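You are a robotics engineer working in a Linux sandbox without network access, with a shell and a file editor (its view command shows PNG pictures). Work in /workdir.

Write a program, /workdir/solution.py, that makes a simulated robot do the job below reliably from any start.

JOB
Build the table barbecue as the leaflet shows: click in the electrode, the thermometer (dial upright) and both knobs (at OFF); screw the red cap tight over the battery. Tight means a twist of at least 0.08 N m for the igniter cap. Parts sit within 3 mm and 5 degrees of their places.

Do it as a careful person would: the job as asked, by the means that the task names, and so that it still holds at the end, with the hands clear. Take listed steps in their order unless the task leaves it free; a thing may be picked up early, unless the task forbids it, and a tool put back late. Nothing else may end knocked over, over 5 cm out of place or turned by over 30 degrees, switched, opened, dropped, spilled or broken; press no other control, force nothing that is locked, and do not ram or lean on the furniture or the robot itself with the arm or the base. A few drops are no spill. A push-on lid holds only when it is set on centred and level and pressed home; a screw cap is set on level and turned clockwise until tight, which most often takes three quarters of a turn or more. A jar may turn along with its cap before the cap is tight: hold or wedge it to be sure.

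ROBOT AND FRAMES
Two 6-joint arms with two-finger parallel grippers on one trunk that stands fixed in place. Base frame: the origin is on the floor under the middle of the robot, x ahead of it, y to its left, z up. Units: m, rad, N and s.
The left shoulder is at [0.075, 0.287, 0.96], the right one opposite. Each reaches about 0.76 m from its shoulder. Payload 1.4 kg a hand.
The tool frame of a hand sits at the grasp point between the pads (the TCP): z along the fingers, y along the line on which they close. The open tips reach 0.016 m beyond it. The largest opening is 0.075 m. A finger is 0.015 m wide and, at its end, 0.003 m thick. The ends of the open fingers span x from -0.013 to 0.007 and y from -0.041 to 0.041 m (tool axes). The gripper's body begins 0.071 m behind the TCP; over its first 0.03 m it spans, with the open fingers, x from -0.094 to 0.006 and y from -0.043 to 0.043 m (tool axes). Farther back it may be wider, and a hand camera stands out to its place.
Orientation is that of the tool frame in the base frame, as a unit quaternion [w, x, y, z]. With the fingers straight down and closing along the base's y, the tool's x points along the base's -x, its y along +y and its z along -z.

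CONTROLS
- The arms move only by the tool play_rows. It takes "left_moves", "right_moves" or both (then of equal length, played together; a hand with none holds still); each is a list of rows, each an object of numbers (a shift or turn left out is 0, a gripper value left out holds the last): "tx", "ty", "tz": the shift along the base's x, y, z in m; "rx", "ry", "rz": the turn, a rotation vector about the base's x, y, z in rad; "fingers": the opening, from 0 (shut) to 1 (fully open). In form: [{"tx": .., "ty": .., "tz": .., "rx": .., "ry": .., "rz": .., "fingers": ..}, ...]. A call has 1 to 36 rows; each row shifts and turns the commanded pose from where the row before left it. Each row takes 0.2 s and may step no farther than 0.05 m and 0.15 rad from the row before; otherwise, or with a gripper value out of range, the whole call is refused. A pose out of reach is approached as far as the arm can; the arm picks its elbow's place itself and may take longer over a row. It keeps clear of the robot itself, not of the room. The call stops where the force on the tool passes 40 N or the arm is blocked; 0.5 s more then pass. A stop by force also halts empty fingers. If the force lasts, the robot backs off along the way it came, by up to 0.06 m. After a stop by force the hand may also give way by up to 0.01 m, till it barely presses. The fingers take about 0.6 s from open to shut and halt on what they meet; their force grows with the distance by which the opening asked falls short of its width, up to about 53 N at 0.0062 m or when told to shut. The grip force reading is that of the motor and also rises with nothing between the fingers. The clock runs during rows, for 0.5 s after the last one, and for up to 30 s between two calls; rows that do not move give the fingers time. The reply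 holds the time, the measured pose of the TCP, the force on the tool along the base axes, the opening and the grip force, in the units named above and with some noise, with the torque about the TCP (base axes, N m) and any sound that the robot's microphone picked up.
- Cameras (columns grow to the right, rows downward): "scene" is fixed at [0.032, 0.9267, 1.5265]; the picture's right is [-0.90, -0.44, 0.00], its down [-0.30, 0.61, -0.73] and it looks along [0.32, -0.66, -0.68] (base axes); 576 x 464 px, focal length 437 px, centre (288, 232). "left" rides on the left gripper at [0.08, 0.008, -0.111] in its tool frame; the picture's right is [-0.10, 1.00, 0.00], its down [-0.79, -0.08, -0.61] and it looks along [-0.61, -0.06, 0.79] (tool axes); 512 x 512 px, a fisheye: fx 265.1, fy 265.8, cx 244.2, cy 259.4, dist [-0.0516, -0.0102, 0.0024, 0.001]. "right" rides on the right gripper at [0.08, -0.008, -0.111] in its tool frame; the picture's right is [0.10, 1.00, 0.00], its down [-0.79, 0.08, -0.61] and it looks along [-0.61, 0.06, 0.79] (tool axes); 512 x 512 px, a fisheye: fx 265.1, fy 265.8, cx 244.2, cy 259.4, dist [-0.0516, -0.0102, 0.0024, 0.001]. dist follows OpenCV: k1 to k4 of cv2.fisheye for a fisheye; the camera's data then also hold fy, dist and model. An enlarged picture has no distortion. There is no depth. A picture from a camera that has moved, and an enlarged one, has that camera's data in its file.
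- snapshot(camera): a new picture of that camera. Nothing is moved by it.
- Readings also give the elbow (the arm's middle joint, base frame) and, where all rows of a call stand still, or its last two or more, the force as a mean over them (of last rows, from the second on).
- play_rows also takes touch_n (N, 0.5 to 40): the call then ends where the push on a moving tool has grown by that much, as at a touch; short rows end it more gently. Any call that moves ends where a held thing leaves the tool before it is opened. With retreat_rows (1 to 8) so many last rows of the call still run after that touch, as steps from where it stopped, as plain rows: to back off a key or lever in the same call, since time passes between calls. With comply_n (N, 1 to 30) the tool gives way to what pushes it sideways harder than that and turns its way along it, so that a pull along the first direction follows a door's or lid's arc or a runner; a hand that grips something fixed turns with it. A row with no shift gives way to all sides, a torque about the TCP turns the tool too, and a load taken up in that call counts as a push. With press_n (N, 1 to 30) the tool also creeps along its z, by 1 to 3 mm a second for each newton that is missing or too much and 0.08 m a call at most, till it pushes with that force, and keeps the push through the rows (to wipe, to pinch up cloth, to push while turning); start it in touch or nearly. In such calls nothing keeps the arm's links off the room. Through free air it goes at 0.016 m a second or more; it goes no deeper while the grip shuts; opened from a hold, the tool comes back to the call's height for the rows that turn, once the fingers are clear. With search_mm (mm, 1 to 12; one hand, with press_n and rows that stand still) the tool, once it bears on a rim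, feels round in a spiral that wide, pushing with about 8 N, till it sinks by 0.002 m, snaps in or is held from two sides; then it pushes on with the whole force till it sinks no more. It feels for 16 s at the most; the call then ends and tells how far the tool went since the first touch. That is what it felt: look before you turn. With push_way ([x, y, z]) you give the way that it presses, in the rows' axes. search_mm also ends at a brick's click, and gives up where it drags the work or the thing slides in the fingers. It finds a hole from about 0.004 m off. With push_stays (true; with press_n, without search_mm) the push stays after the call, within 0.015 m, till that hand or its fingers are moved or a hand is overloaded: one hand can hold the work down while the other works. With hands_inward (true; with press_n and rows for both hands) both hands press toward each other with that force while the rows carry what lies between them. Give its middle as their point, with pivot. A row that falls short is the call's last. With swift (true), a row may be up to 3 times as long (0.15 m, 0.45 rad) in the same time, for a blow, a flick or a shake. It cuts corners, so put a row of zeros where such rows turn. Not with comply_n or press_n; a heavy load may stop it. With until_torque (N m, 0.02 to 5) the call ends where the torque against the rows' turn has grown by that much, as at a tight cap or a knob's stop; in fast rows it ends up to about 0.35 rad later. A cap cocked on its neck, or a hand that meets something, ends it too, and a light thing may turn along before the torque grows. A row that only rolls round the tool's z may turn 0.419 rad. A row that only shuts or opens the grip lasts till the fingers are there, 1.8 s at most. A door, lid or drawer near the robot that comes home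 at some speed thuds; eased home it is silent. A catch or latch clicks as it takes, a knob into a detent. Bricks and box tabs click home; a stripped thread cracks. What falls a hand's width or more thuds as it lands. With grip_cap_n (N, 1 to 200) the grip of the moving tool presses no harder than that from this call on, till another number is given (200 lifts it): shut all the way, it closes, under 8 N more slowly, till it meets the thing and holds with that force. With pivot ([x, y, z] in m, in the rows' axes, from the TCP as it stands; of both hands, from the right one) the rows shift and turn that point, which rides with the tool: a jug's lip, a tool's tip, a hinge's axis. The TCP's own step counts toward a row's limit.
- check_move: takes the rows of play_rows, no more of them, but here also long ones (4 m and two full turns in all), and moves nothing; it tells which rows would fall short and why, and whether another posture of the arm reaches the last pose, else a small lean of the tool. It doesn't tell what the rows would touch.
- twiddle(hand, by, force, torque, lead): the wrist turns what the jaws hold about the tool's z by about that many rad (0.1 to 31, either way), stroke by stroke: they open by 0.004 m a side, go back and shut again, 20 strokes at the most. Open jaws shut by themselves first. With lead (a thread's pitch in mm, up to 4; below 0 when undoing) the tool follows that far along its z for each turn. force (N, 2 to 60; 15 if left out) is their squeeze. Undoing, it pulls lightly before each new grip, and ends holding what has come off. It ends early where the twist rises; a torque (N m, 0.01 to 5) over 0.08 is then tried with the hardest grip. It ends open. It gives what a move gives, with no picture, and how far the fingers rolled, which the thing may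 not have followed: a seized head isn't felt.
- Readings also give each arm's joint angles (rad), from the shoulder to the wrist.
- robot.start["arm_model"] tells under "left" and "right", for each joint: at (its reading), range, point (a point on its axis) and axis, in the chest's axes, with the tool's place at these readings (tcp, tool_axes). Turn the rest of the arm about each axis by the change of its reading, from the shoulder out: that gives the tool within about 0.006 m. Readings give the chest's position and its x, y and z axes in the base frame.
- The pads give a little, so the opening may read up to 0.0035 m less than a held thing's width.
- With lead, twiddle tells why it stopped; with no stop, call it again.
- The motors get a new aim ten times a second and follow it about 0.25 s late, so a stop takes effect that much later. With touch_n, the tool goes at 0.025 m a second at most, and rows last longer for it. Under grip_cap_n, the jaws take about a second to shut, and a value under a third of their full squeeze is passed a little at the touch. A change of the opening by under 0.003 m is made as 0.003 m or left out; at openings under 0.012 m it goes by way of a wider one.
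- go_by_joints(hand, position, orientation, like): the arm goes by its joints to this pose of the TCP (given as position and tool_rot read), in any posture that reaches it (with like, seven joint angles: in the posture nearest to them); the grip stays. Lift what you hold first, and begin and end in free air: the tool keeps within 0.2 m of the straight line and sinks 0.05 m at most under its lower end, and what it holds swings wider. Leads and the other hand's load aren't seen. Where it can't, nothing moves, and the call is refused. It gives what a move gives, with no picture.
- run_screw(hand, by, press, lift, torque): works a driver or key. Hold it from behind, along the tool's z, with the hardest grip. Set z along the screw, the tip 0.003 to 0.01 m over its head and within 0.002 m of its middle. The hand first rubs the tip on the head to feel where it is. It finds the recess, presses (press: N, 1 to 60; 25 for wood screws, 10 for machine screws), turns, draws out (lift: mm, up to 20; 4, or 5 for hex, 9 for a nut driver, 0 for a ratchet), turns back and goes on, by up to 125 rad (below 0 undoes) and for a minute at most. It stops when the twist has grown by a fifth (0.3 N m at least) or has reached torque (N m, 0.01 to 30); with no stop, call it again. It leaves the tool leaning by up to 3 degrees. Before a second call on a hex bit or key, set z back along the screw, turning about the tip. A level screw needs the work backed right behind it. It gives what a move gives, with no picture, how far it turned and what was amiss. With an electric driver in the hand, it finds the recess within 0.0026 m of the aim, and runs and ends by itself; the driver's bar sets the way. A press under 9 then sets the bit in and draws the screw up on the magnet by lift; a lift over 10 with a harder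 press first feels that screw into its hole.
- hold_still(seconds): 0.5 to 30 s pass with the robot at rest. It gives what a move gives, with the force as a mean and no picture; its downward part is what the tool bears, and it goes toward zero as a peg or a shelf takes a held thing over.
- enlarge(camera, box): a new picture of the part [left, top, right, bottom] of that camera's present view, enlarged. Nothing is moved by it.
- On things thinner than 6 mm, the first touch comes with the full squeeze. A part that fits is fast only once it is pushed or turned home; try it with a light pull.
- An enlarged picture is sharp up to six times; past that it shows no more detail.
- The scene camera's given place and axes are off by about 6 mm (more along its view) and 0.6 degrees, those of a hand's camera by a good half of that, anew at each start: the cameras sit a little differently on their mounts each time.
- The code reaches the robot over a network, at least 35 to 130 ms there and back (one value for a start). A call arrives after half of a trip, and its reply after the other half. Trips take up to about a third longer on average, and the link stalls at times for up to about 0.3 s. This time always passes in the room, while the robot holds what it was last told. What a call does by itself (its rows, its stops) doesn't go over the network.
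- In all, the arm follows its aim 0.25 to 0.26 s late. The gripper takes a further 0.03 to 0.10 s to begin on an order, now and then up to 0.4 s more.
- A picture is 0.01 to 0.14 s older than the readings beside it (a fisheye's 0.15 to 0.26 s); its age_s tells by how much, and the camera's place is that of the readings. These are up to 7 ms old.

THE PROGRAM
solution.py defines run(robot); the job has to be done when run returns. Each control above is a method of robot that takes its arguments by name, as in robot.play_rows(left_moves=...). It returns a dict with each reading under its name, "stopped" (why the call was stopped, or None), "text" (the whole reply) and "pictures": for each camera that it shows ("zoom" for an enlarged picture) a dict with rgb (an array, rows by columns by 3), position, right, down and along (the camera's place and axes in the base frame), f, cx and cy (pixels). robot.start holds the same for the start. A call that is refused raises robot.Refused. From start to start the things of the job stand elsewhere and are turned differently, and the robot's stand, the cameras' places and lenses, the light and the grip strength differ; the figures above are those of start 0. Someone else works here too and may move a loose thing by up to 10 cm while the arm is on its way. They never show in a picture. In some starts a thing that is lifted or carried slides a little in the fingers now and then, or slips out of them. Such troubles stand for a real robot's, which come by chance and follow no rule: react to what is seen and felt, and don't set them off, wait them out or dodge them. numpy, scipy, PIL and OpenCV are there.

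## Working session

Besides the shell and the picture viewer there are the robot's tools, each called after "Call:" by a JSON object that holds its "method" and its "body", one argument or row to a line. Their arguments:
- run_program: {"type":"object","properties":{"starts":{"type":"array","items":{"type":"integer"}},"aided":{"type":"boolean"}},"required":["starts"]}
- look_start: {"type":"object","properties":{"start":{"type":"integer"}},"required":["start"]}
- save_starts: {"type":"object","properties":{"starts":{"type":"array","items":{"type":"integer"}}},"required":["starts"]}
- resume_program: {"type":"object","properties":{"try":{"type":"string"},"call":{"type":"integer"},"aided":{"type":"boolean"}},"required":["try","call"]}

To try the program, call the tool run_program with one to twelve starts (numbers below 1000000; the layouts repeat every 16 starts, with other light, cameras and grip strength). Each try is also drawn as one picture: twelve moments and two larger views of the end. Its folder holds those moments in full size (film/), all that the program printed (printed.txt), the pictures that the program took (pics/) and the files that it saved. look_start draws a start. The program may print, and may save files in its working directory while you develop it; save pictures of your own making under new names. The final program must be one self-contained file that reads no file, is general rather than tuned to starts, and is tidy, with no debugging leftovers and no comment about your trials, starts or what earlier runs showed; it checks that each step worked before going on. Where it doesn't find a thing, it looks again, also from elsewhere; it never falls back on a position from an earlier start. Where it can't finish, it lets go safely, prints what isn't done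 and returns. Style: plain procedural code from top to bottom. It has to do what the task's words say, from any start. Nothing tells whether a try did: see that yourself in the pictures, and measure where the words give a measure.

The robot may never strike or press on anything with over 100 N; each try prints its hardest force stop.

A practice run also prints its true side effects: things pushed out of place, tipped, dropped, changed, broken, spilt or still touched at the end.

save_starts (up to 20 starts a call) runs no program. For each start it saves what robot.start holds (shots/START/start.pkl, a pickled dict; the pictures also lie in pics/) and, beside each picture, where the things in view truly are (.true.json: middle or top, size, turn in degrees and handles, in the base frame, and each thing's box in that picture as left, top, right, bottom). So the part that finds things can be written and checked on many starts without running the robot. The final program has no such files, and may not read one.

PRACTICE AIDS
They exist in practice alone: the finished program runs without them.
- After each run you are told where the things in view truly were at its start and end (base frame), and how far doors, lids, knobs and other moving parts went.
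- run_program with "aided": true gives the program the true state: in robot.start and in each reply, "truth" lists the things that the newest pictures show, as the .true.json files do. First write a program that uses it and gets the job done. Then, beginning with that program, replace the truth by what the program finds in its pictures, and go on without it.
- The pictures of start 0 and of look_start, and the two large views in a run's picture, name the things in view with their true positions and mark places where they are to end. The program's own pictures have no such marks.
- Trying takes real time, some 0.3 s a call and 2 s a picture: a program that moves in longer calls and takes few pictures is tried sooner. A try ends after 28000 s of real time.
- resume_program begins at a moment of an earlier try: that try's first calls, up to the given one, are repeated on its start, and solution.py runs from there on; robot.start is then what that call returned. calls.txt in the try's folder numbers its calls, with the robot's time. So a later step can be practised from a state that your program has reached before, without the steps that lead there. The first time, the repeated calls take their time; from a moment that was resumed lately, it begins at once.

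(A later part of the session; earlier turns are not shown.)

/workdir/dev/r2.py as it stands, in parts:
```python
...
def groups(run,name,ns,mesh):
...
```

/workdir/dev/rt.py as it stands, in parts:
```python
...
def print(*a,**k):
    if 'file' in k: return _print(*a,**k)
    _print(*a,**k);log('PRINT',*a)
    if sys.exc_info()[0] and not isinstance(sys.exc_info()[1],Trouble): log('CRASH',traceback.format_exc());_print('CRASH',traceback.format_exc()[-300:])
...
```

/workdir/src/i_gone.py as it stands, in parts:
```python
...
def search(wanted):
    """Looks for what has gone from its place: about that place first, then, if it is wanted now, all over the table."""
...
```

```bash
cd /workdir && grep -n "thermometer\|cand knob\|cand rack" runs/052_start80/log.txt | sed -n 1,40p | cut -c1-150; sed -n 128,150p src/c_models.py; sed -n 135,226p src/i_find.py
```

```text
29:  22    32 cand thermometer 17 W m 0.00 s 0.49 c 0.09 b -0.89 v 0.59 err 201 8
30:  22    32 cand thermometer 17 W m 0.42 s 0.62 c -0.07 b -0.57 v 0.83 err 536 146
31:  22    32 cand thermometer 17 W m 0.41 s 0.40 c 0.09 b -0.09 v 1.00 err 287 101
32:  22    32 cand knob 1 17 W m 0.00 s 0.47 c 0.54 b -0.94 v 0.63 err 645 121
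33:  22    32 cand knob 1 17 W m 0.28 s 0.39 c 0.27 b -0.71 v 1.00 err 583 121
34:  22    32 cand knob 1 17 W m 0.34 s 0.46 c 0.29 b -0.79 v 0.97 err 620 120
54:  29    60 cand rack 27 W m 0.00 s 0.78 c 0.83 b 0.08 v 0.31 err nan nan
55:  29    60 cand rack 27 W m 0.00 s 0.58 c 0.26 b 0.09 v 0.42 err nan nan
56:  29    60 cand rack 27 W m 0.00 s 0.58 c 0.63 b -0.12 v 0.21 err nan nan
65:  30    60 cand thermometer 27 W m 0.40 s 0.45 c -0.11 b 0.46 v 1.00 err 76 86
66:  30    60 cand thermometer 27 W m 0.42 s 0.48 c 0.01 b -0.23 v 1.00 err 262 135
67:  30    60 cand thermometer 27 W m 0.62 s 0.61 c 0.02 b 0.26 v 0.93 err 243 77
68:  31    60 marks thermometer 31 facing -0.03 peak 0.02 at -75
69:  31    60 marks thermometer 31 facing -0.02 peak 0.02 at -119
70:  31    60 cand thermometer 31 Z m 0.45 s 0.46 c -0.03 b 0.26 v 0.94 err 247 79
71:  31    60 cand knob 1 27 W m 0.00 s 0.30 c -0.07 b 0.34 v 0.68 err 207 121
85:  36    74 cand rack 36 W m 0.95 s 0.71 c 0.59 b 0.12 v 0.86 err nan nan
86:  37    74 cand rack 37 Z m 0.82 s 0.57 c 0.62 b 0.41 v 0.85 err nan nan
93:  40    74 cand thermometer 36 W m -0.00 s 0.38 c -0.69 b -0.45 v 0.58 err 85 90
94:  40    74 cand thermometer 36 W m 0.00 s 0.56 c -0.05 b 0.61 v 0.71 err 63 122
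95:  40    74 cand thermometer 36 W m 0.45 s 0.60 c -0.37 b 0.34 v 0.85 err 81 47
96:  40    74 cand thermometer 36 W m 0.46 s 0.61 c 0.09 b -0.64 v 0.88 err 139 38
97:  40    74 cand knob 1 36 W m 0.00 s 0.58 c 0.30 b 0.58 v 0.78 err 6 118
98:  40    74 cand knob 1 36 W m 0.22 s 0.22 c 0.01 b 0.50 v 0.99 err 275 118
99:  40    74 cand knob 1 36 W m 0.29 s 0.37 c 0.15 b -0.48 v 1.00 err 288 121
111:  44    86 cand thermometer 42 W m 0.65 s 0.65 c 0.02 b 0.15 v 0.81 err 515 160
112:  45    86 marks thermometer 45 facing -0.00 peak 0.01 at 98
113:  45    86 cand thermometer 45 Z m 0.00 s 0.44 c -0.15 b -0.18 v 0.44 err 510 159
114:  45    86 cand thermometer 42 W m 0.29 s 0.30 c -0.04 b 0.36 v 1.00 err 520 14
115:  45    86 cand thermometer 42 W m 0.30 s 0.33 c -0.06 b 0.19 v 0.81 err 508 163
116:  45    86 cand knob 1 42 W m 0.00 s 0.65 c 0.61 b 0.22 v 0.25 err 472 119
117:  45    86 cand knob 1 42 W m 0.00 s 0.35 c 0.64 b -0.24 v 0.27 err 498 120
118:  45    86 cand knob 1 42 W m 0.41 s 0.34 c 0.17 b 0.37 v 0.90 err 621 118
127:  47    97 cand thermometer 47 W m 0.00 s 0.39 c 0.39 b -0.92 v 0.52 err 919 94
128:  47    97 cand thermometer 47 W m 0.32 s 0.30 c 0.05 b 0.45 v 0.86 err 535 41
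129:  47    97 cand thermometer 47 W m 0.00 s 0.26 c 0.34 b -0.91 v 0.25 err 900 97
137:  53   112 cand thermometer 52 W m 0.23 s 0.34 c 0.10 b -0.50 v 0.95 err 829 117
138:  53   112 cand thermometer 52 W m 0.67 s 0.66 c 0.37 b -0.45 v 1.00 err 577 99
139:  54   112 marks thermometer 54 facing 0.00 peak 0.01 at -116
140:  54   112 cand thermometer 54 Z m 0.56 s 0.56 c 0.39 b -0.52 v 1.00 err 572 96

def battery_pieces():
    return ([lathe([(7.1, 0), (7.1, 33.6), (7.1, 48.5)], ["blue", "steel"]),
             lathe([(2.75, 48.5), (2.75, 50.2)], "steel", sides=12)], [lathe([(7.3, 0), (7.3, 50)], "blue", sides=12)])


def cap_pieces():
    return [lathe([(14.7, 1.5), (14.7, 21.3)], "red", sides=32)], [lathe([(15.3, 0), (15.3, 24)], "red", sides=12)]


def hood_pieces():
    """The thermometer's hole is at -y."""
    bends = np.radians([0, 15, 30, 45, 60, 72, 82, 89.9])
    dome = loft([outline(100.4 + 34.1 * np.cos(t) ** 0.8, 54.4 + 34.8 * np.cos(t) ** 0.8, 63.4 * np.sin(t) ** 0.9, 9 + 12 * t)
                 for t in bends], "green")
    grommet = lathe([(12.2, 63.4), (12.2, 67.7), (11.4, 68.8), (5, 68.8), (2.8, 66.5), (2.79, 66.5)],
                    ["green", "steel", "steel", "steel", "black"], 0, -38)
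    handle = turned(prism([p[:2] for p in outline(9.9, 7.9, 0, 3.5, 12.4, 98)], -60.3, 60.3, "wood"), rot_z(np.pi / 2))
    posts = [lathe([(7.5, 63.4), (5, 69), (4.7, 90.2)], "steel", s * 48, 12.4, sides=12) for s in (-1, 1)]
    rough = loft([outline(135, 89.5, 0), outline(133, 88, 25), outline(122, 76, 54), outline(108, 62, 64)], "green")
    return [dome, grommet, handle] + posts, [rough, block(0, -38, 12, 12, 63, 69, "steel"), block(0, 12.4, 60.5, 10, 90, 106, "wood")] + posts


    return dots[some], paints[some], carry(above, edges["P"][few]), -np.arctan2(*edges["across"][few].T[::-1])


def likely_poses(kind_name, lens, area, yaws, news=None):
    """For the three places among these level points that look most like a kind of thing, how much they do so and its
    likeliest poses there. What has fallen is sought among the known things, by the news in the picture."""
    facts, C, fallen = KINDS[kind_name], where(lens["hand"] + " camera"), news is not None
    size = size_of(kind_name)
    cell = max(CELL, size / (40 if fallen else 70))
    rim = 2 + int(norm(carry(np.array(poses_on_table(kind_name, fallen)), facts["mesh"]["points"])[..., :2]).max() / cell)
    xs, ys = (np.arange(area[:, k].min() - rim * cell, area[:, k].max() + (rim + 1) * cell, cell) for k in (0, 1))
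    plane = np.stack(np.meshgrid(xs, ys, area[:1, 2], indexing="ij"), -1)[:, :, 0]
    if fallen:
        depth, odds, plain = news
    else:
        bare = in_the_open(lens, {"firebox": "stand", "hood": "stand", "thermometer": "rack"}.get(kind_name))
        if kind_name == "stand":
            bare &= cv2.blur(paint_odds(lens)[PAINT_NUMBER["green"]], (21, 21)) < 0.3
        depth, odds, plain = bare * np.float32(9), paint_odds(lens), np.ones_like(bare)
    down, right = np.gradient(picture_tones(lens), axis=(0, 1)) * plain[..., None]
    slopes = cv2.GaussianBlur(np.dstack([(right * right).sum(2), (right * down).sum(2), (down * down).sum(2)]), (0, 0),
                              0.5 * cell * lens["f"] / norm(C[:3, 3] - area.mean(0)))

    @functools.cache
    def level_view(level):
        """Where a level of the space over the table is in the picture, whether it shows, and how its edges run."""
        X = carry(inverse(C), plane + 2 * cell * level * UP)
        pixels = project(lens, X)
        shows = in_picture(lens, pixels) & (sample(depth, pixels) > (norm(X) - 0.02 if fallen else 4.5))
        shows &= within_table(plane) > -0.02 if things("stand") else True
        x, y = map(unit, np.gradient(pixels, axis=(0, 1)))
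        M = sample(slopes, pixels)[..., [[0, 1], [1, 2]]]
        xx, xy, yy = (np.einsum("...i,...ij,...j", a, M, b) for a, b in ((x, x), (x, y), (y, y)))
        return pixels, shows.astype(np.float32), (shows * (xx - yy + 2j * xy) / (xx + yy + 0.0004)).astype(np.complex64)

    @functools.cache
    def layer(level, paint):
        return sample(odds[paint], level_view(level)[0]) * level_view(level)[1]

    def mean_over(dots, yaw, values):
        cells = np.rint(dots @ rot_z(yaw).T / (cell, cell, 2 * cell)).astype(int) + (rim, rim, 0)
        return sum(values(n, k, np.s_[i:i + len(xs) - 2 * rim, j:j + len(ys) - 2 * rim])
                   for n, (i, j, k) in enumerate(cells.tolist())) / len(dots)

    eyes = (tuple(C[:3, 3] - area.mean(0)),) if kind_name == "stand" else OVERHEAD
    poses, maps = [], []
    for rest, T in enumerate(poses_on_table(kind_name, fallen)):
        dots, paints, edges, across = surface_dots(kind_name, fallen, rest, eyes)
        repeats = (ROUND if is_round(kind_name) else facts["turns"]) if abs(T[2, 2]) > 0.99 else 1
        for yaw in yaws[:len(yaws) // repeats]:
            twice = np.exp(-2j * (across + yaw)).astype(np.complex64)
            colour = mean_over(dots, yaw, lambda n, k, part: layer(k, paints[n])[part])
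            lines = mean_over(edges, yaw, lambda n, k, part: level_view(k)[2][part] * twice[n]).real
            shown = mean_over(dots[::4], yaw, lambda n, k, part: level_view(k)[1][part])
            poses.append(spin(yaw) @ T)
            maps.append((colour + lines) / (1 + np.maximum(shown, 0.5) * 3) * 2)
    maps, poses, plane, found = np.array(maps), np.array(poses), plane[rim:-rim, rim:-rim], []
    maps[:, cKDTree(area).query(plane)[0] > 0.015] = -1
    for _ in range(3):
        top = maps.max()
        near = norm(plane - plane[np.unravel_index(maps.argmax(), maps.shape)[1:]]) < max(0.025, size / 3)
        local, group = maps[:, near], []
        while len(group) < 5 and local.max() > max(0.4 * top, 0.15):
            k, place = np.unravel_index(local.argmax(), local.shape)
            group.append(shift(*plane[near][place]) @ poses[k])
            local[(poses[:, :3, :3] * poses[k, :3, :3]).sum((1, 2)) > 1 + 2 * np.cos(0.6)] = -1
        found += [(top, group)] * bool(group)
        maps[:, near] = -1
    return found


def colour_match(name, lens, T):
    """How well a thing at this pose suits the picture's colours, how bare the table is about it, and what share shows."""
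    C, others = outlook(name, lens)
    back, mesh = inverse(C), kind_of(name)["mesh"]
    outline = project(lens, carry(back @ T, mesh["points"]))
    margin = 0.009 * lens["f"] / norm((back @ T)[:3, 3])
    pixels = np.stack(np.meshgrid(*np.linspace(outline.min(0) - margin, outline.max(0) + margin, 60).T), -1).reshape(-1, 2)
    directions = rays(lens, pixels)
    depth, paint, _, body = first_hits(directions, [(mesh, back @ T)])
    shows = in_picture(lens, pixels)
    shows &= first_hits(directions, [(m, back @ S) for m, S in others])[0] > depth - 2 * MM
    own = shows & (body == 0)
    if own.sum() < 20:
        return -1.0, -1.0, 0.0
    away = cKDTree(pixels[body == 0]).query(pixels)[0]
    ring = shows & (away > 0.4 * margin) & (away < margin)
    column, row = pixels[shows].astype(int).T
    odds = np.zeros(len(pixels))
    odds[shows] = paint_odds(lens)[paint[shows], row, column]
    return (np.average(odds[own], weights=np.bincount(paint[own])[paint[own]] ** -0.6), odds[ring].sum() / (ring.sum() + 10),
            own.sum() / (body == 0).sum())
```

```bash
cd /workdir && sed -n 140,346p runs/052_start80/log.txt | grep "thermometer\|knob\|rack\|TRAVEL" | grep -v " m 0.[0-4]" | cut -c1-130 | head -50; sed -n 152,166p src/c_models.py; sed -n 30,82p src/i_find.py
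```

```text
  54   112 cand thermometer 54 Z m 0.56 s 0.56 c 0.39 b -0.52 v 1.00 err 572 96
  55   112 marks thermometer 55 facing 0.10 peak 0.02 at -7
  55   112 marks thermometer 55 facing -0.15 peak 0.04 at -47
  55   112 cand thermometer 55 Z m 0.53 s 0.45 c 0.19 b 0.40 v 1.00 err 270 97
  55   112 TRAVEL right [334. -19. 958.] tilt 11
  57   119 cand knob 1 57 W m 0.83 s 0.70 c 0.35 b 0.67 v 1.00 err 4 118
  58   119 marks knob 1 58 facing 0.98 peak 0.39 at 114
  58   119 cand knob 1 58 Z m 1.22 s 0.86 c 0.90 b 0.63 v 1.00 err 6 1
  58   119 TRAVEL right [495. -81. 951.] tilt 23
  60   125 cand thermometer 60 W m 0.56 s 0.50 c 0.35 b -0.30 v 0.85 err 400 90
  61   125 marks thermometer 61 facing -0.03 peak 0.01 at -32
  61   125 TRAVEL right [ 387. -184.  915.] tilt 0
  63   130 see knob 1 63 W True 0.80 144 -1.0 0.7 1.0 |-0.0 0.1 -0.0
  63   130 see rack 63 W True 0.75 224 0.7 5.3 0.8 |-0.0 -0.0 0.2
  63   130 cand thermometer 63 W m -0.16 s 0.15 c -0.78 b 0.38 v 1.00 err 50 92
  63   130 cand thermometer 63 W m 0.72 s 0.82 c -0.27 b 0.69 v 1.00 err 101 83
  64   130 marks thermometer 64 facing -1.00 peak 0.07 at -104
  64   130 marks thermometer 64 facing 0.64 peak 0.04 at 160
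  64   130 cand thermometer 64 Z m 0.62 s 0.74 c -0.29 b 0.72 v 1.00 err 103 80
  65   130 TRAVEL right [ 531. -202.  945.] tilt 29
  67   135 TRAVEL left [458. 196. 955.] tilt 6
  67   135  TRAVEL right [ 230. -490.  890.] tilt 0
  72   146 TRAVEL left [477. 150. 917.] tilt 6
  74   150 TRAVEL left [347.  56. 954.] tilt 0
  76   153 TRAVEL left [340. 501. 954.] tilt 0
  78   158 TRAVEL left [500. 475. 954.] tilt 17
  80   161 TRAVEL right [442.  52. 929.] tilt 40
  80   161  TRAVEL left [220. 480. 970.] tilt 0
  85   174 TRAVEL right [325.   1. 917.] tilt 6
  87   178 TRAVEL right [ 484. -102.  950.] tilt 23
  89   181 TRAVEL right [ 343. -175.  954.] tilt 0
  91   184 see thermometer 91 W True 0.85 77 1.3 -0.8 -2.4 |0.1 -0.1 0.1
  91   184 see knob 1 91 W True 0.83 126 -0.5 -0.0 0.3 |0.0 0.0 0.0
  91   184 see rack 91 W True 0.76 211 0.2 0.3 0.8 |-0.0 -0.0 0.0
  91   184 TRAVEL right [ 489. -254.  929.] tilt 40
  93   188 TRAVEL left [485. 200. 955.] tilt 11
  93   188  TRAVEL right [ 230. -490.  890.] tilt 0
  96   198 TRAVEL left [508. 164. 918.] tilt 11
  98   202 cand knob 2 98 W m -0.00 s 0.00 c -1.00 b -1.00 v 0.00 err 578 120
  98   202 TRAVEL left [372.  41. 914.] tilt 0
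 100   205 TRAVEL left [401. 473. 954.] tilt 0
 102   210 TRAVEL left [516. 499. 950.] tilt 23
 104   214 cand knob 2 104 W m 0.53 s 0.38 c 0.37 b 0.38 v 0.93 err 666 120
 105   214 marks knob 2 105 facing 1.00 peak 0.04 at 102
 105   214 TRAVEL right [423. 113. 938.] tilt 34
 105   214  TRAVEL left [220. 480. 970.] tilt 0
 109   224 TRAVEL right [382. -12. 918.] tilt 11
 111   227 see rack 111 W True 0.75 224 -0.4 -0.1 0.1 |0.0 0.0 -0.0
 111   227 TRAVEL right [506. -55. 944.] tilt 29
 113   230 TRAVEL right [ 416. -201.  914.] tilt 0
    """The top of the dial is at +y."""
    arc = [(r * np.cos(a), r * np.sin(a)) for r, way in ((16.15, 1), (13.85, -1)) for a in np.linspace(0.79, 1.49, 4)[::way]]
    return ([lathe([(0.5, -0.8), (2.55, 3.2), (2.55, 24.25)], "steel", sides=12),
             lathe([(20, 24.25), (20, 34.25), (18.6, 36), (16.9, 36), (16.89, 36)], ["steel"] * 3 + ["black"], sides=32),
             turned(block(7.6, 0, 6.1, 0.6, 36, 36.1, "red"), rot_z(-2.4)),
             lathe([(1.5, 36), (1.5, 36.15)], "white", sides=8),
             loft([[(x, y, z) for x, y in arc] for z in (36, 36.05)], "lime")],
            [lathe([(2.5, 0), (2.5, 24)], "steel", sides=6), lathe([(20.3, 24), (20.3, 36)], "steel", sides=16)])


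def pad_middle(pitch, overlap):
    """The point of the pad that lies this far over the lowest point of a finger that is tipped by pitch."""
    x, z = np.meshgrid(np.arange(-14, 7, 0.2), np.arange(-10, 16.1, 0.2))
    levels, back, front = np.array(FINGER)[:, :3].T
    pad = np.stack([x, 0 * x, z], -1)[(x >= np.interp(z, levels, back)) & (x <= np.interp(z, levels, front))]
OVERHEAD = ((0.01, 0.01, 1), (0.7, 0, 1), (-0.7, 0, 1), (0, 0.7, 1), (0, -0.7, 1))
ON_TABLE = doubt(4, 1, 0.2, 3)
ASKEW = doubt(3, 3, 4, 4)
WANDERS = {"firebox": doubt(1.5, 0, 0, 0.7), "stand": doubt(1.5, 0, 0, 0.7), "thermometer": doubt(4, 2, 3, 3)}


def note_table_tone(lens, points):
    """Judges the tones of the bare table from these points of it, some of which may lie under things not yet found."""
    camera = lens["hand"] + " camera"
    pixels = project(lens, carry(inverse(where(camera)), points))
    pixels = pixels[sample(in_the_open(lens).astype(np.uint8), pixels[None])[0] * in_picture(lens, pixels) > 0]
    if len(pixels) > 150:
        found = sample(picture_tones(lens), pixels[None, ::1 + len(pixels) // 500])[0]
        odds = likelihoods(found[None] - found[:, None], ("table", "grey", "green"))
        plain = found[norm(found[:, 1:] - found[np.log(odds.sum(0) + 10).sum(1).argmax(), 1:]) < 0.04]
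        NODES[camera]["tone"] = np.r_[np.percentile(plain[:, 0], 65), np.median(plain[:, 1:], 0)]


def likelihoods(marks, paints):
    looks = np.array([LOOKS[name] for name in paints], np.float32).reshape(-1, 2, 4)[..., :marks.shape[-1]]
    return np.array([(1 + np.square((marks - mean) / spread).sum(-1) / 6) ** -5 / spread.prod() for mean, spread in looks])


def paint_odds(lens):
    """For each paint, how much each pixel speaks for it (up to 1) or against it (down to -1); browned steel may glare."""
    if "odds" not in lens:
        marks = picture_tones(lens) - NODES[lens["hand"] + " camera"]["tone"].astype(np.float32)
        if "box" not in lens:
            slope = np.hypot(*np.gradient(marks[..., 0]))
            marks = np.dstack([marks, np.log(cv2.GaussianBlur(slope, (0, 0), 1.5) + 0.004)])
        likely = likelihoods(marks, [*PAINTS, "glare"])
        odds = np.clip(np.log(likely / (likely[:-1].mean(0) + 0.3 * likely[0])) / 2 + 0.3, -1, 1)
        odds[PAINT_NUMBER["steel"]] *= 0.4
        odds[PAINT_NUMBER["brown"]] = np.maximum(odds[PAINT_NUMBER["brown"]], np.minimum(odds[-1], 0.4))
        lens["odds"] = odds[:-1]
    return lens["odds"]


def in_the_open(lens, *apart):
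    """Marks the pixels that no known thing covers."""
    height, width = lens["rgb"].shape[:2]
    covered = np.zeros((height, width), np.uint8)
    for mesh, T in in_the_way(*apart):
        corners = carry(inverse(where(lens["hand"] + " camera")) @ T, mesh["points"])[mesh["faces"]]
        rims = np.concatenate([np.linspace(corners[:, k], corners[:, (k + 1) % 4], 5, False, axis=1) for k in range(4)], 1)
        for rim in project(lens, rims[(corners[..., 2] > 0.005).all(1)]):
            cv2.fillPoly(covered, [np.clip(rim, -3000, 3000).astype(np.int32)], 1)
    pixels = np.stack(np.meshgrid(np.arange(width), np.arange(height)), -1)
    return in_picture(lens, pixels) & (cv2.dilate(covered, np.ones((7, 7), np.uint8)) == 0)


def unexplained(lens):
    """The distance of what is known to be in each pixel, the odds of each paint beyond those of the paint that is
```

```bash
cd /workdir && python - <<'E'
import re,glob,numpy as np
for kind in ('thermometer','knob','cup','cap','battery','electrode','burner','tent','grate'):
    good=[];bad=[]
    for f in sorted(glob.glob('runs/04[3-9]*/log.txt')+glob.glob('runs/05*/log.txt')):
        L=open(f).read().splitlines()
        for i,s in enumerate(L):
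            m=re.search(r'cand '+kind+r'(?: \d)? (\d+) Z m (\S+) s (\S+) c (\S+) b (\S+) v (\S+) err (\S+) (\S+)',s)
            if m and float(m[2])>.5:
                mk=[(float(x[1]),float(x[2])) for t in L[max(i-5,0):i] if (x:=re.search(r'marks .* '+m[1]+r' facing (\S+) peak (\S+)',t))]
                (good if float(m[7])<25 else bad).append((f[5:16],int(m[1]),*map(float,m.groups()[1:]),mk))
    g=np.array([x[2:6] for x in good]);print(kind,len(good),'min',g.min(0),'p10',np.percentile(g,10,0).round(2))
    if kind=='thermometer':
        for x in good: print('   ok',x[0],x[2:6],x[-1])
    if kind=='knob': print('   peaks',sorted(max(p for f,p in x[-1]) for x in good if x[-1])[:8])
    for x in bad:
        if x[2]>.57: print('   BAD',*x)
E
```

```text
thermometer 28 min [ 0.56  0.53  0.02 -0.2 ] p10 [0.71 0.6  0.07 0.13]
   ok 043_start48 (0.68, 0.66, 0.04, 0.58) [(0.22, 0.2), (0.31, 0.02)]
   ok 043_start49 (0.75, 0.69, 0.14, 0.71) [(-0.92, 0.02), (0.16, 0.07), (0.01, 0.02)]
   ok 045_start50 (0.92, 0.81, 0.28, 0.69) [(-0.65, 0.03), (-0.19, 0.05), (-0.02, 0.16), (-0.03, 0.03)]
   ok 045_start51 (1.01, 0.79, 0.55, 0.37) [(0.92, 1.45), (0.34, 0.48), (0.91, 0.62)]
   ok 046_start52 (0.84, 0.67, 0.43, 0.71) [(0.63, 1.22)]
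   ok 046_start53 (0.92, 0.76, 0.4, 0.1) [(0.58, 0.98)]
   ok 047_start55 (0.72, 0.53, 0.48, 0.77) [(-0.99, 0.56), (0.99, 0.67), (0.73, 0.16), (0.7, 0.37), (0.63, 0.41)]
   ok 047_start56 (0.89, 0.76, 0.47, -0.2) [(-0.19, 0.07), (0.56, 1.01), (-0.23, 0.35), (-0.16, 0.05), (0.34, 0.1)]
   ok 048_start58 (0.87, 0.7, 0.42, 0.51) [(0.63, 1.21)]
   ok 048_start59 (1.12, 0.89, 0.57, 0.33) [(0.95, 1.49), (0.69, 0.35), (0.45, 0.37), (0.71, 0.35), (0.49, 0.92)]
   ok 049_start57 (0.88, 0.7, 0.44, 0.35) [(0.72, 1.28)]
   ok 049_start61 (0.97, 0.77, 0.48, 0.14) [(0.51, 0.91), (0.27, 0.12)]
   ok 049_start62 (0.79, 0.61, 0.44, 0.15) [(0.7, 1.3)]
   ok 049_start63 (1.01, 0.78, 0.56, 0.4) [(0.94, 0.92), (-0.9, 0.49), (0.41, 0.08)]
   ok 050_start64 (0.67, 0.64, 0.07, 0.45) [(0.23, 0.2), (-0.25, 0.04)]
   ok 050_start64 (0.75, 0.68, 0.18, 0.15) [(0.39, 0.37), (-0.02, 0.05), (-0.06, 0.03), (0.73, 0.13)]
   ok 050_start65 (0.75, 0.71, 0.09, 0.53) [(-0.77, 0.05), (-0.03, 0.01), (-0.0, 0.1), (0.3, 0.01)]
   ok 050_start66 (0.82, 0.8, 0.06, 0.27) [(-0.95, 0.02)]
   ok 050_start66 (0.86, 0.82, 0.11, 0.73) [(-0.65, 0.04)]
   ok 050_start67 (0.96, 0.74, 0.56, 0.28) [(0.92, 1.42), (0.37, 0.09), (0.29, 0.5)]
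   ok 051_start60 (0.74, 0.55, 0.49, 0.55) [(0.96, 1.5), (0.59, 0.48), (0.86, 0.87), (0.64, 0.33), (0.73, 0.49)]
   ok 051_start70 (0.81, 0.7, 0.27, 0.45) [(0.49, 0.99), (-0.24, 0.49), (-0.98, 0.05), (-0.17, 0.05)]
   ok 051_start71 (1.03, 0.82, 0.52, 0.39) [(0.91, 0.59), (-0.88, 0.19), (0.29, 0.24)]
   ok 051_start72 (0.91, 0.79, 0.43, -0.19) [(0.55, 0.98), (-0.03, 0.42), (0.0, 0.02), (-0.0, 0.25), (-0.3, 0.05)]
   ok 052_start73 (0.84, 0.68, 0.4, 0.39) [(0.72, 1.32)]
   ok 052_start79 (1.1, 0.87, 0.58, 0.59) [(1.0, 1.16), (-1.0, 0.64), (0.52, 0.07), (0.65, 0.17), (0.59, 0.34)]
   ok 052_start80 (0.56, 0.56, 0.02, 0.67) [(0.14, 0.13), (-0.17, 0.07)]
   ok 052_start81 (0.84, 0.71, 0.3, 0.76) [(-0.91, 0.02)]
   BAD 043_start48 46 0.6 0.72 -0.3 0.69 1.0 103.0 83.0 [(-1.0, 0.06), (0.95, 0.05)]
   BAD 049_start63 1171 0.65 0.59 0.14 0.03 1.0 433.0 102.0 [(0.0, 0.02), (-0.43, 0.05)]
   BAD 049_start63 1318 0.65 0.58 0.17 0.01 1.0 424.0 101.0 [(0.0, 0.02), (-0.58, 0.04)]
   BAD 050_start64 45 0.6 0.5 0.26 -0.01 1.0 454.0 84.0 [(-0.03, 0.01), (0.0, 0.01)]
   BAD 050_start64 51 0.6 0.71 -0.28 0.75 1.0 104.0 85.0 [(-1.0, 0.07)]
   BAD 050_start65 1552 0.59 0.61 -0.03 -0.05 1.0 292.0 46.0 [(0.0, 0.02), (-0.02, 0.01)]
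   BAD 050_start65 1553 0.6 0.56 0.12 -0.02 1.0 414.0 46.0 [(-0.02, 0.04), (0.0, 0.01)]
   BAD 052_start80 64 0.62 0.74 -0.29 0.72 1.0 103.0 80.0 [(-1.0, 0.07), (0.64, 0.04)]
   BAD 052_start80 1452 0.63 0.57 0.18 -0.04 0.99 794.0 35.0 [(-0.68, 0.03), (-0.0, 0.05), (-0.53, 0.01)]
   BAD 052_start80 1541 0.61 0.55 0.2 -0.06 1.0 420.0 143.0 [(0.0, 0.03)]
   BAD 052_start81 23 0.58 0.5 0.2 0.13 0.8 382.0 141.0 [(-0.02, 0.0), (-0.43, 0.05), (-0.37, 0.04)]
knob 55 min [ 0.97  0.72  0.41 -0.06] p10 [1.07 0.76 0.6  0.49]
   peaks [0.2, 0.28, 0.29, 0.29, 0.3, 0.3, 0.3, 0.31]
cup 27 min [ 0.65  0.63  0.   -0.1 ] p10 [0.68 0.65 0.01 0.04]
   BAD 048_start58 8 0.59 0.53 0.14 0.36 1.0 230.0 15.0 []
   BAD 052_start79 16 0.65 0.63 0.05 0.02 0.85 203.0 3.0 []
cap 27 min [ 0.76  0.54  0.6  -0.32] p10 [1.13 0.77 0.94 0.1 ]
battery 28 min [ 0.57  0.41 -0.15 -0.22] p10 [0.73 0.65 0.21 0.12]
   BAD 046_start53 19 0.79 0.51 0.69 0.04 1.0 38.0 90.0 []
electrode 30 min [ 0.57  0.55 -0.1   0.6 ] p10 [ 0.68  0.68 -0.03  0.64]
   BAD 043_start49 15 0.58 0.46 0.28 0.38 1.0 298.0 153.0 []
   BAD 043_start49 262 0.78 0.48 0.93 -0.25 0.9 514.0 115.0 []
   BAD 049_start57 15 0.67 0.44 0.59 0.24 0.95 150.0 9.0 []
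   BAD 049_start63 18 0.66 0.48 0.45 0.14 1.0 143.0 179.0 []
   BAD 050_start65 1563 0.58 0.41 0.43 0.25 1.0 328.0 114.0 []
   BAD 051_start60 16 0.65 0.44 0.54 0.43 1.0 61.0 111.0 []
   BAD 052_start81 14 0.6 0.37 0.58 0.42 1.0 85.0 40.0 []
   BAD 052_start81 28 0.67 0.33 0.85 0.31 0.83 77.0 57.0 []
burner 57 min [ 0.53  0.39  0.03 -0.53] p10 [0.78 0.59 0.52 0.09]
tent 87 min [ 0.61  0.5  -0.16 -0.89] p10 [0.9  0.67 0.69 0.13]
   BAD 043_start49 20 0.65 0.38 0.97 -0.39 0.89 333.0 89.0 []
   BAD 048_start58 14 0.58 0.45 0.33 -0.02 0.82 73.0 1.0 []
   BAD 049_start57 23 0.68 0.31 0.92 0.03 0.95 332.0 85.0 []
   BAD 049_start57 24 0.63 0.26 0.99 -0.07 0.89 327.0 85.0 []
   BAD 049_start57 37 0.65 0.36 0.9 -0.27 1.0 555.0 84.0 []
   BAD 049_start63 22 0.63 0.45 0.82 -0.5 1.0 374.0 86.0 []
   BAD 050_start64 1285 0.59 0.32 0.98 -0.39 1.0 285.0 15.0 []
   BAD 050_start65 546 0.7 0.44 0.99 -0.44 1.0 334.0 90.0 []
grate 52 min [ 0.71  0.49  0.71 -0.35] p10 [ 0.87  0.53  0.84 -0.11]
   BAD 046_start52 8 0.74 0.48 0.73 -0.09 0.93 39.0 0.0 []
```

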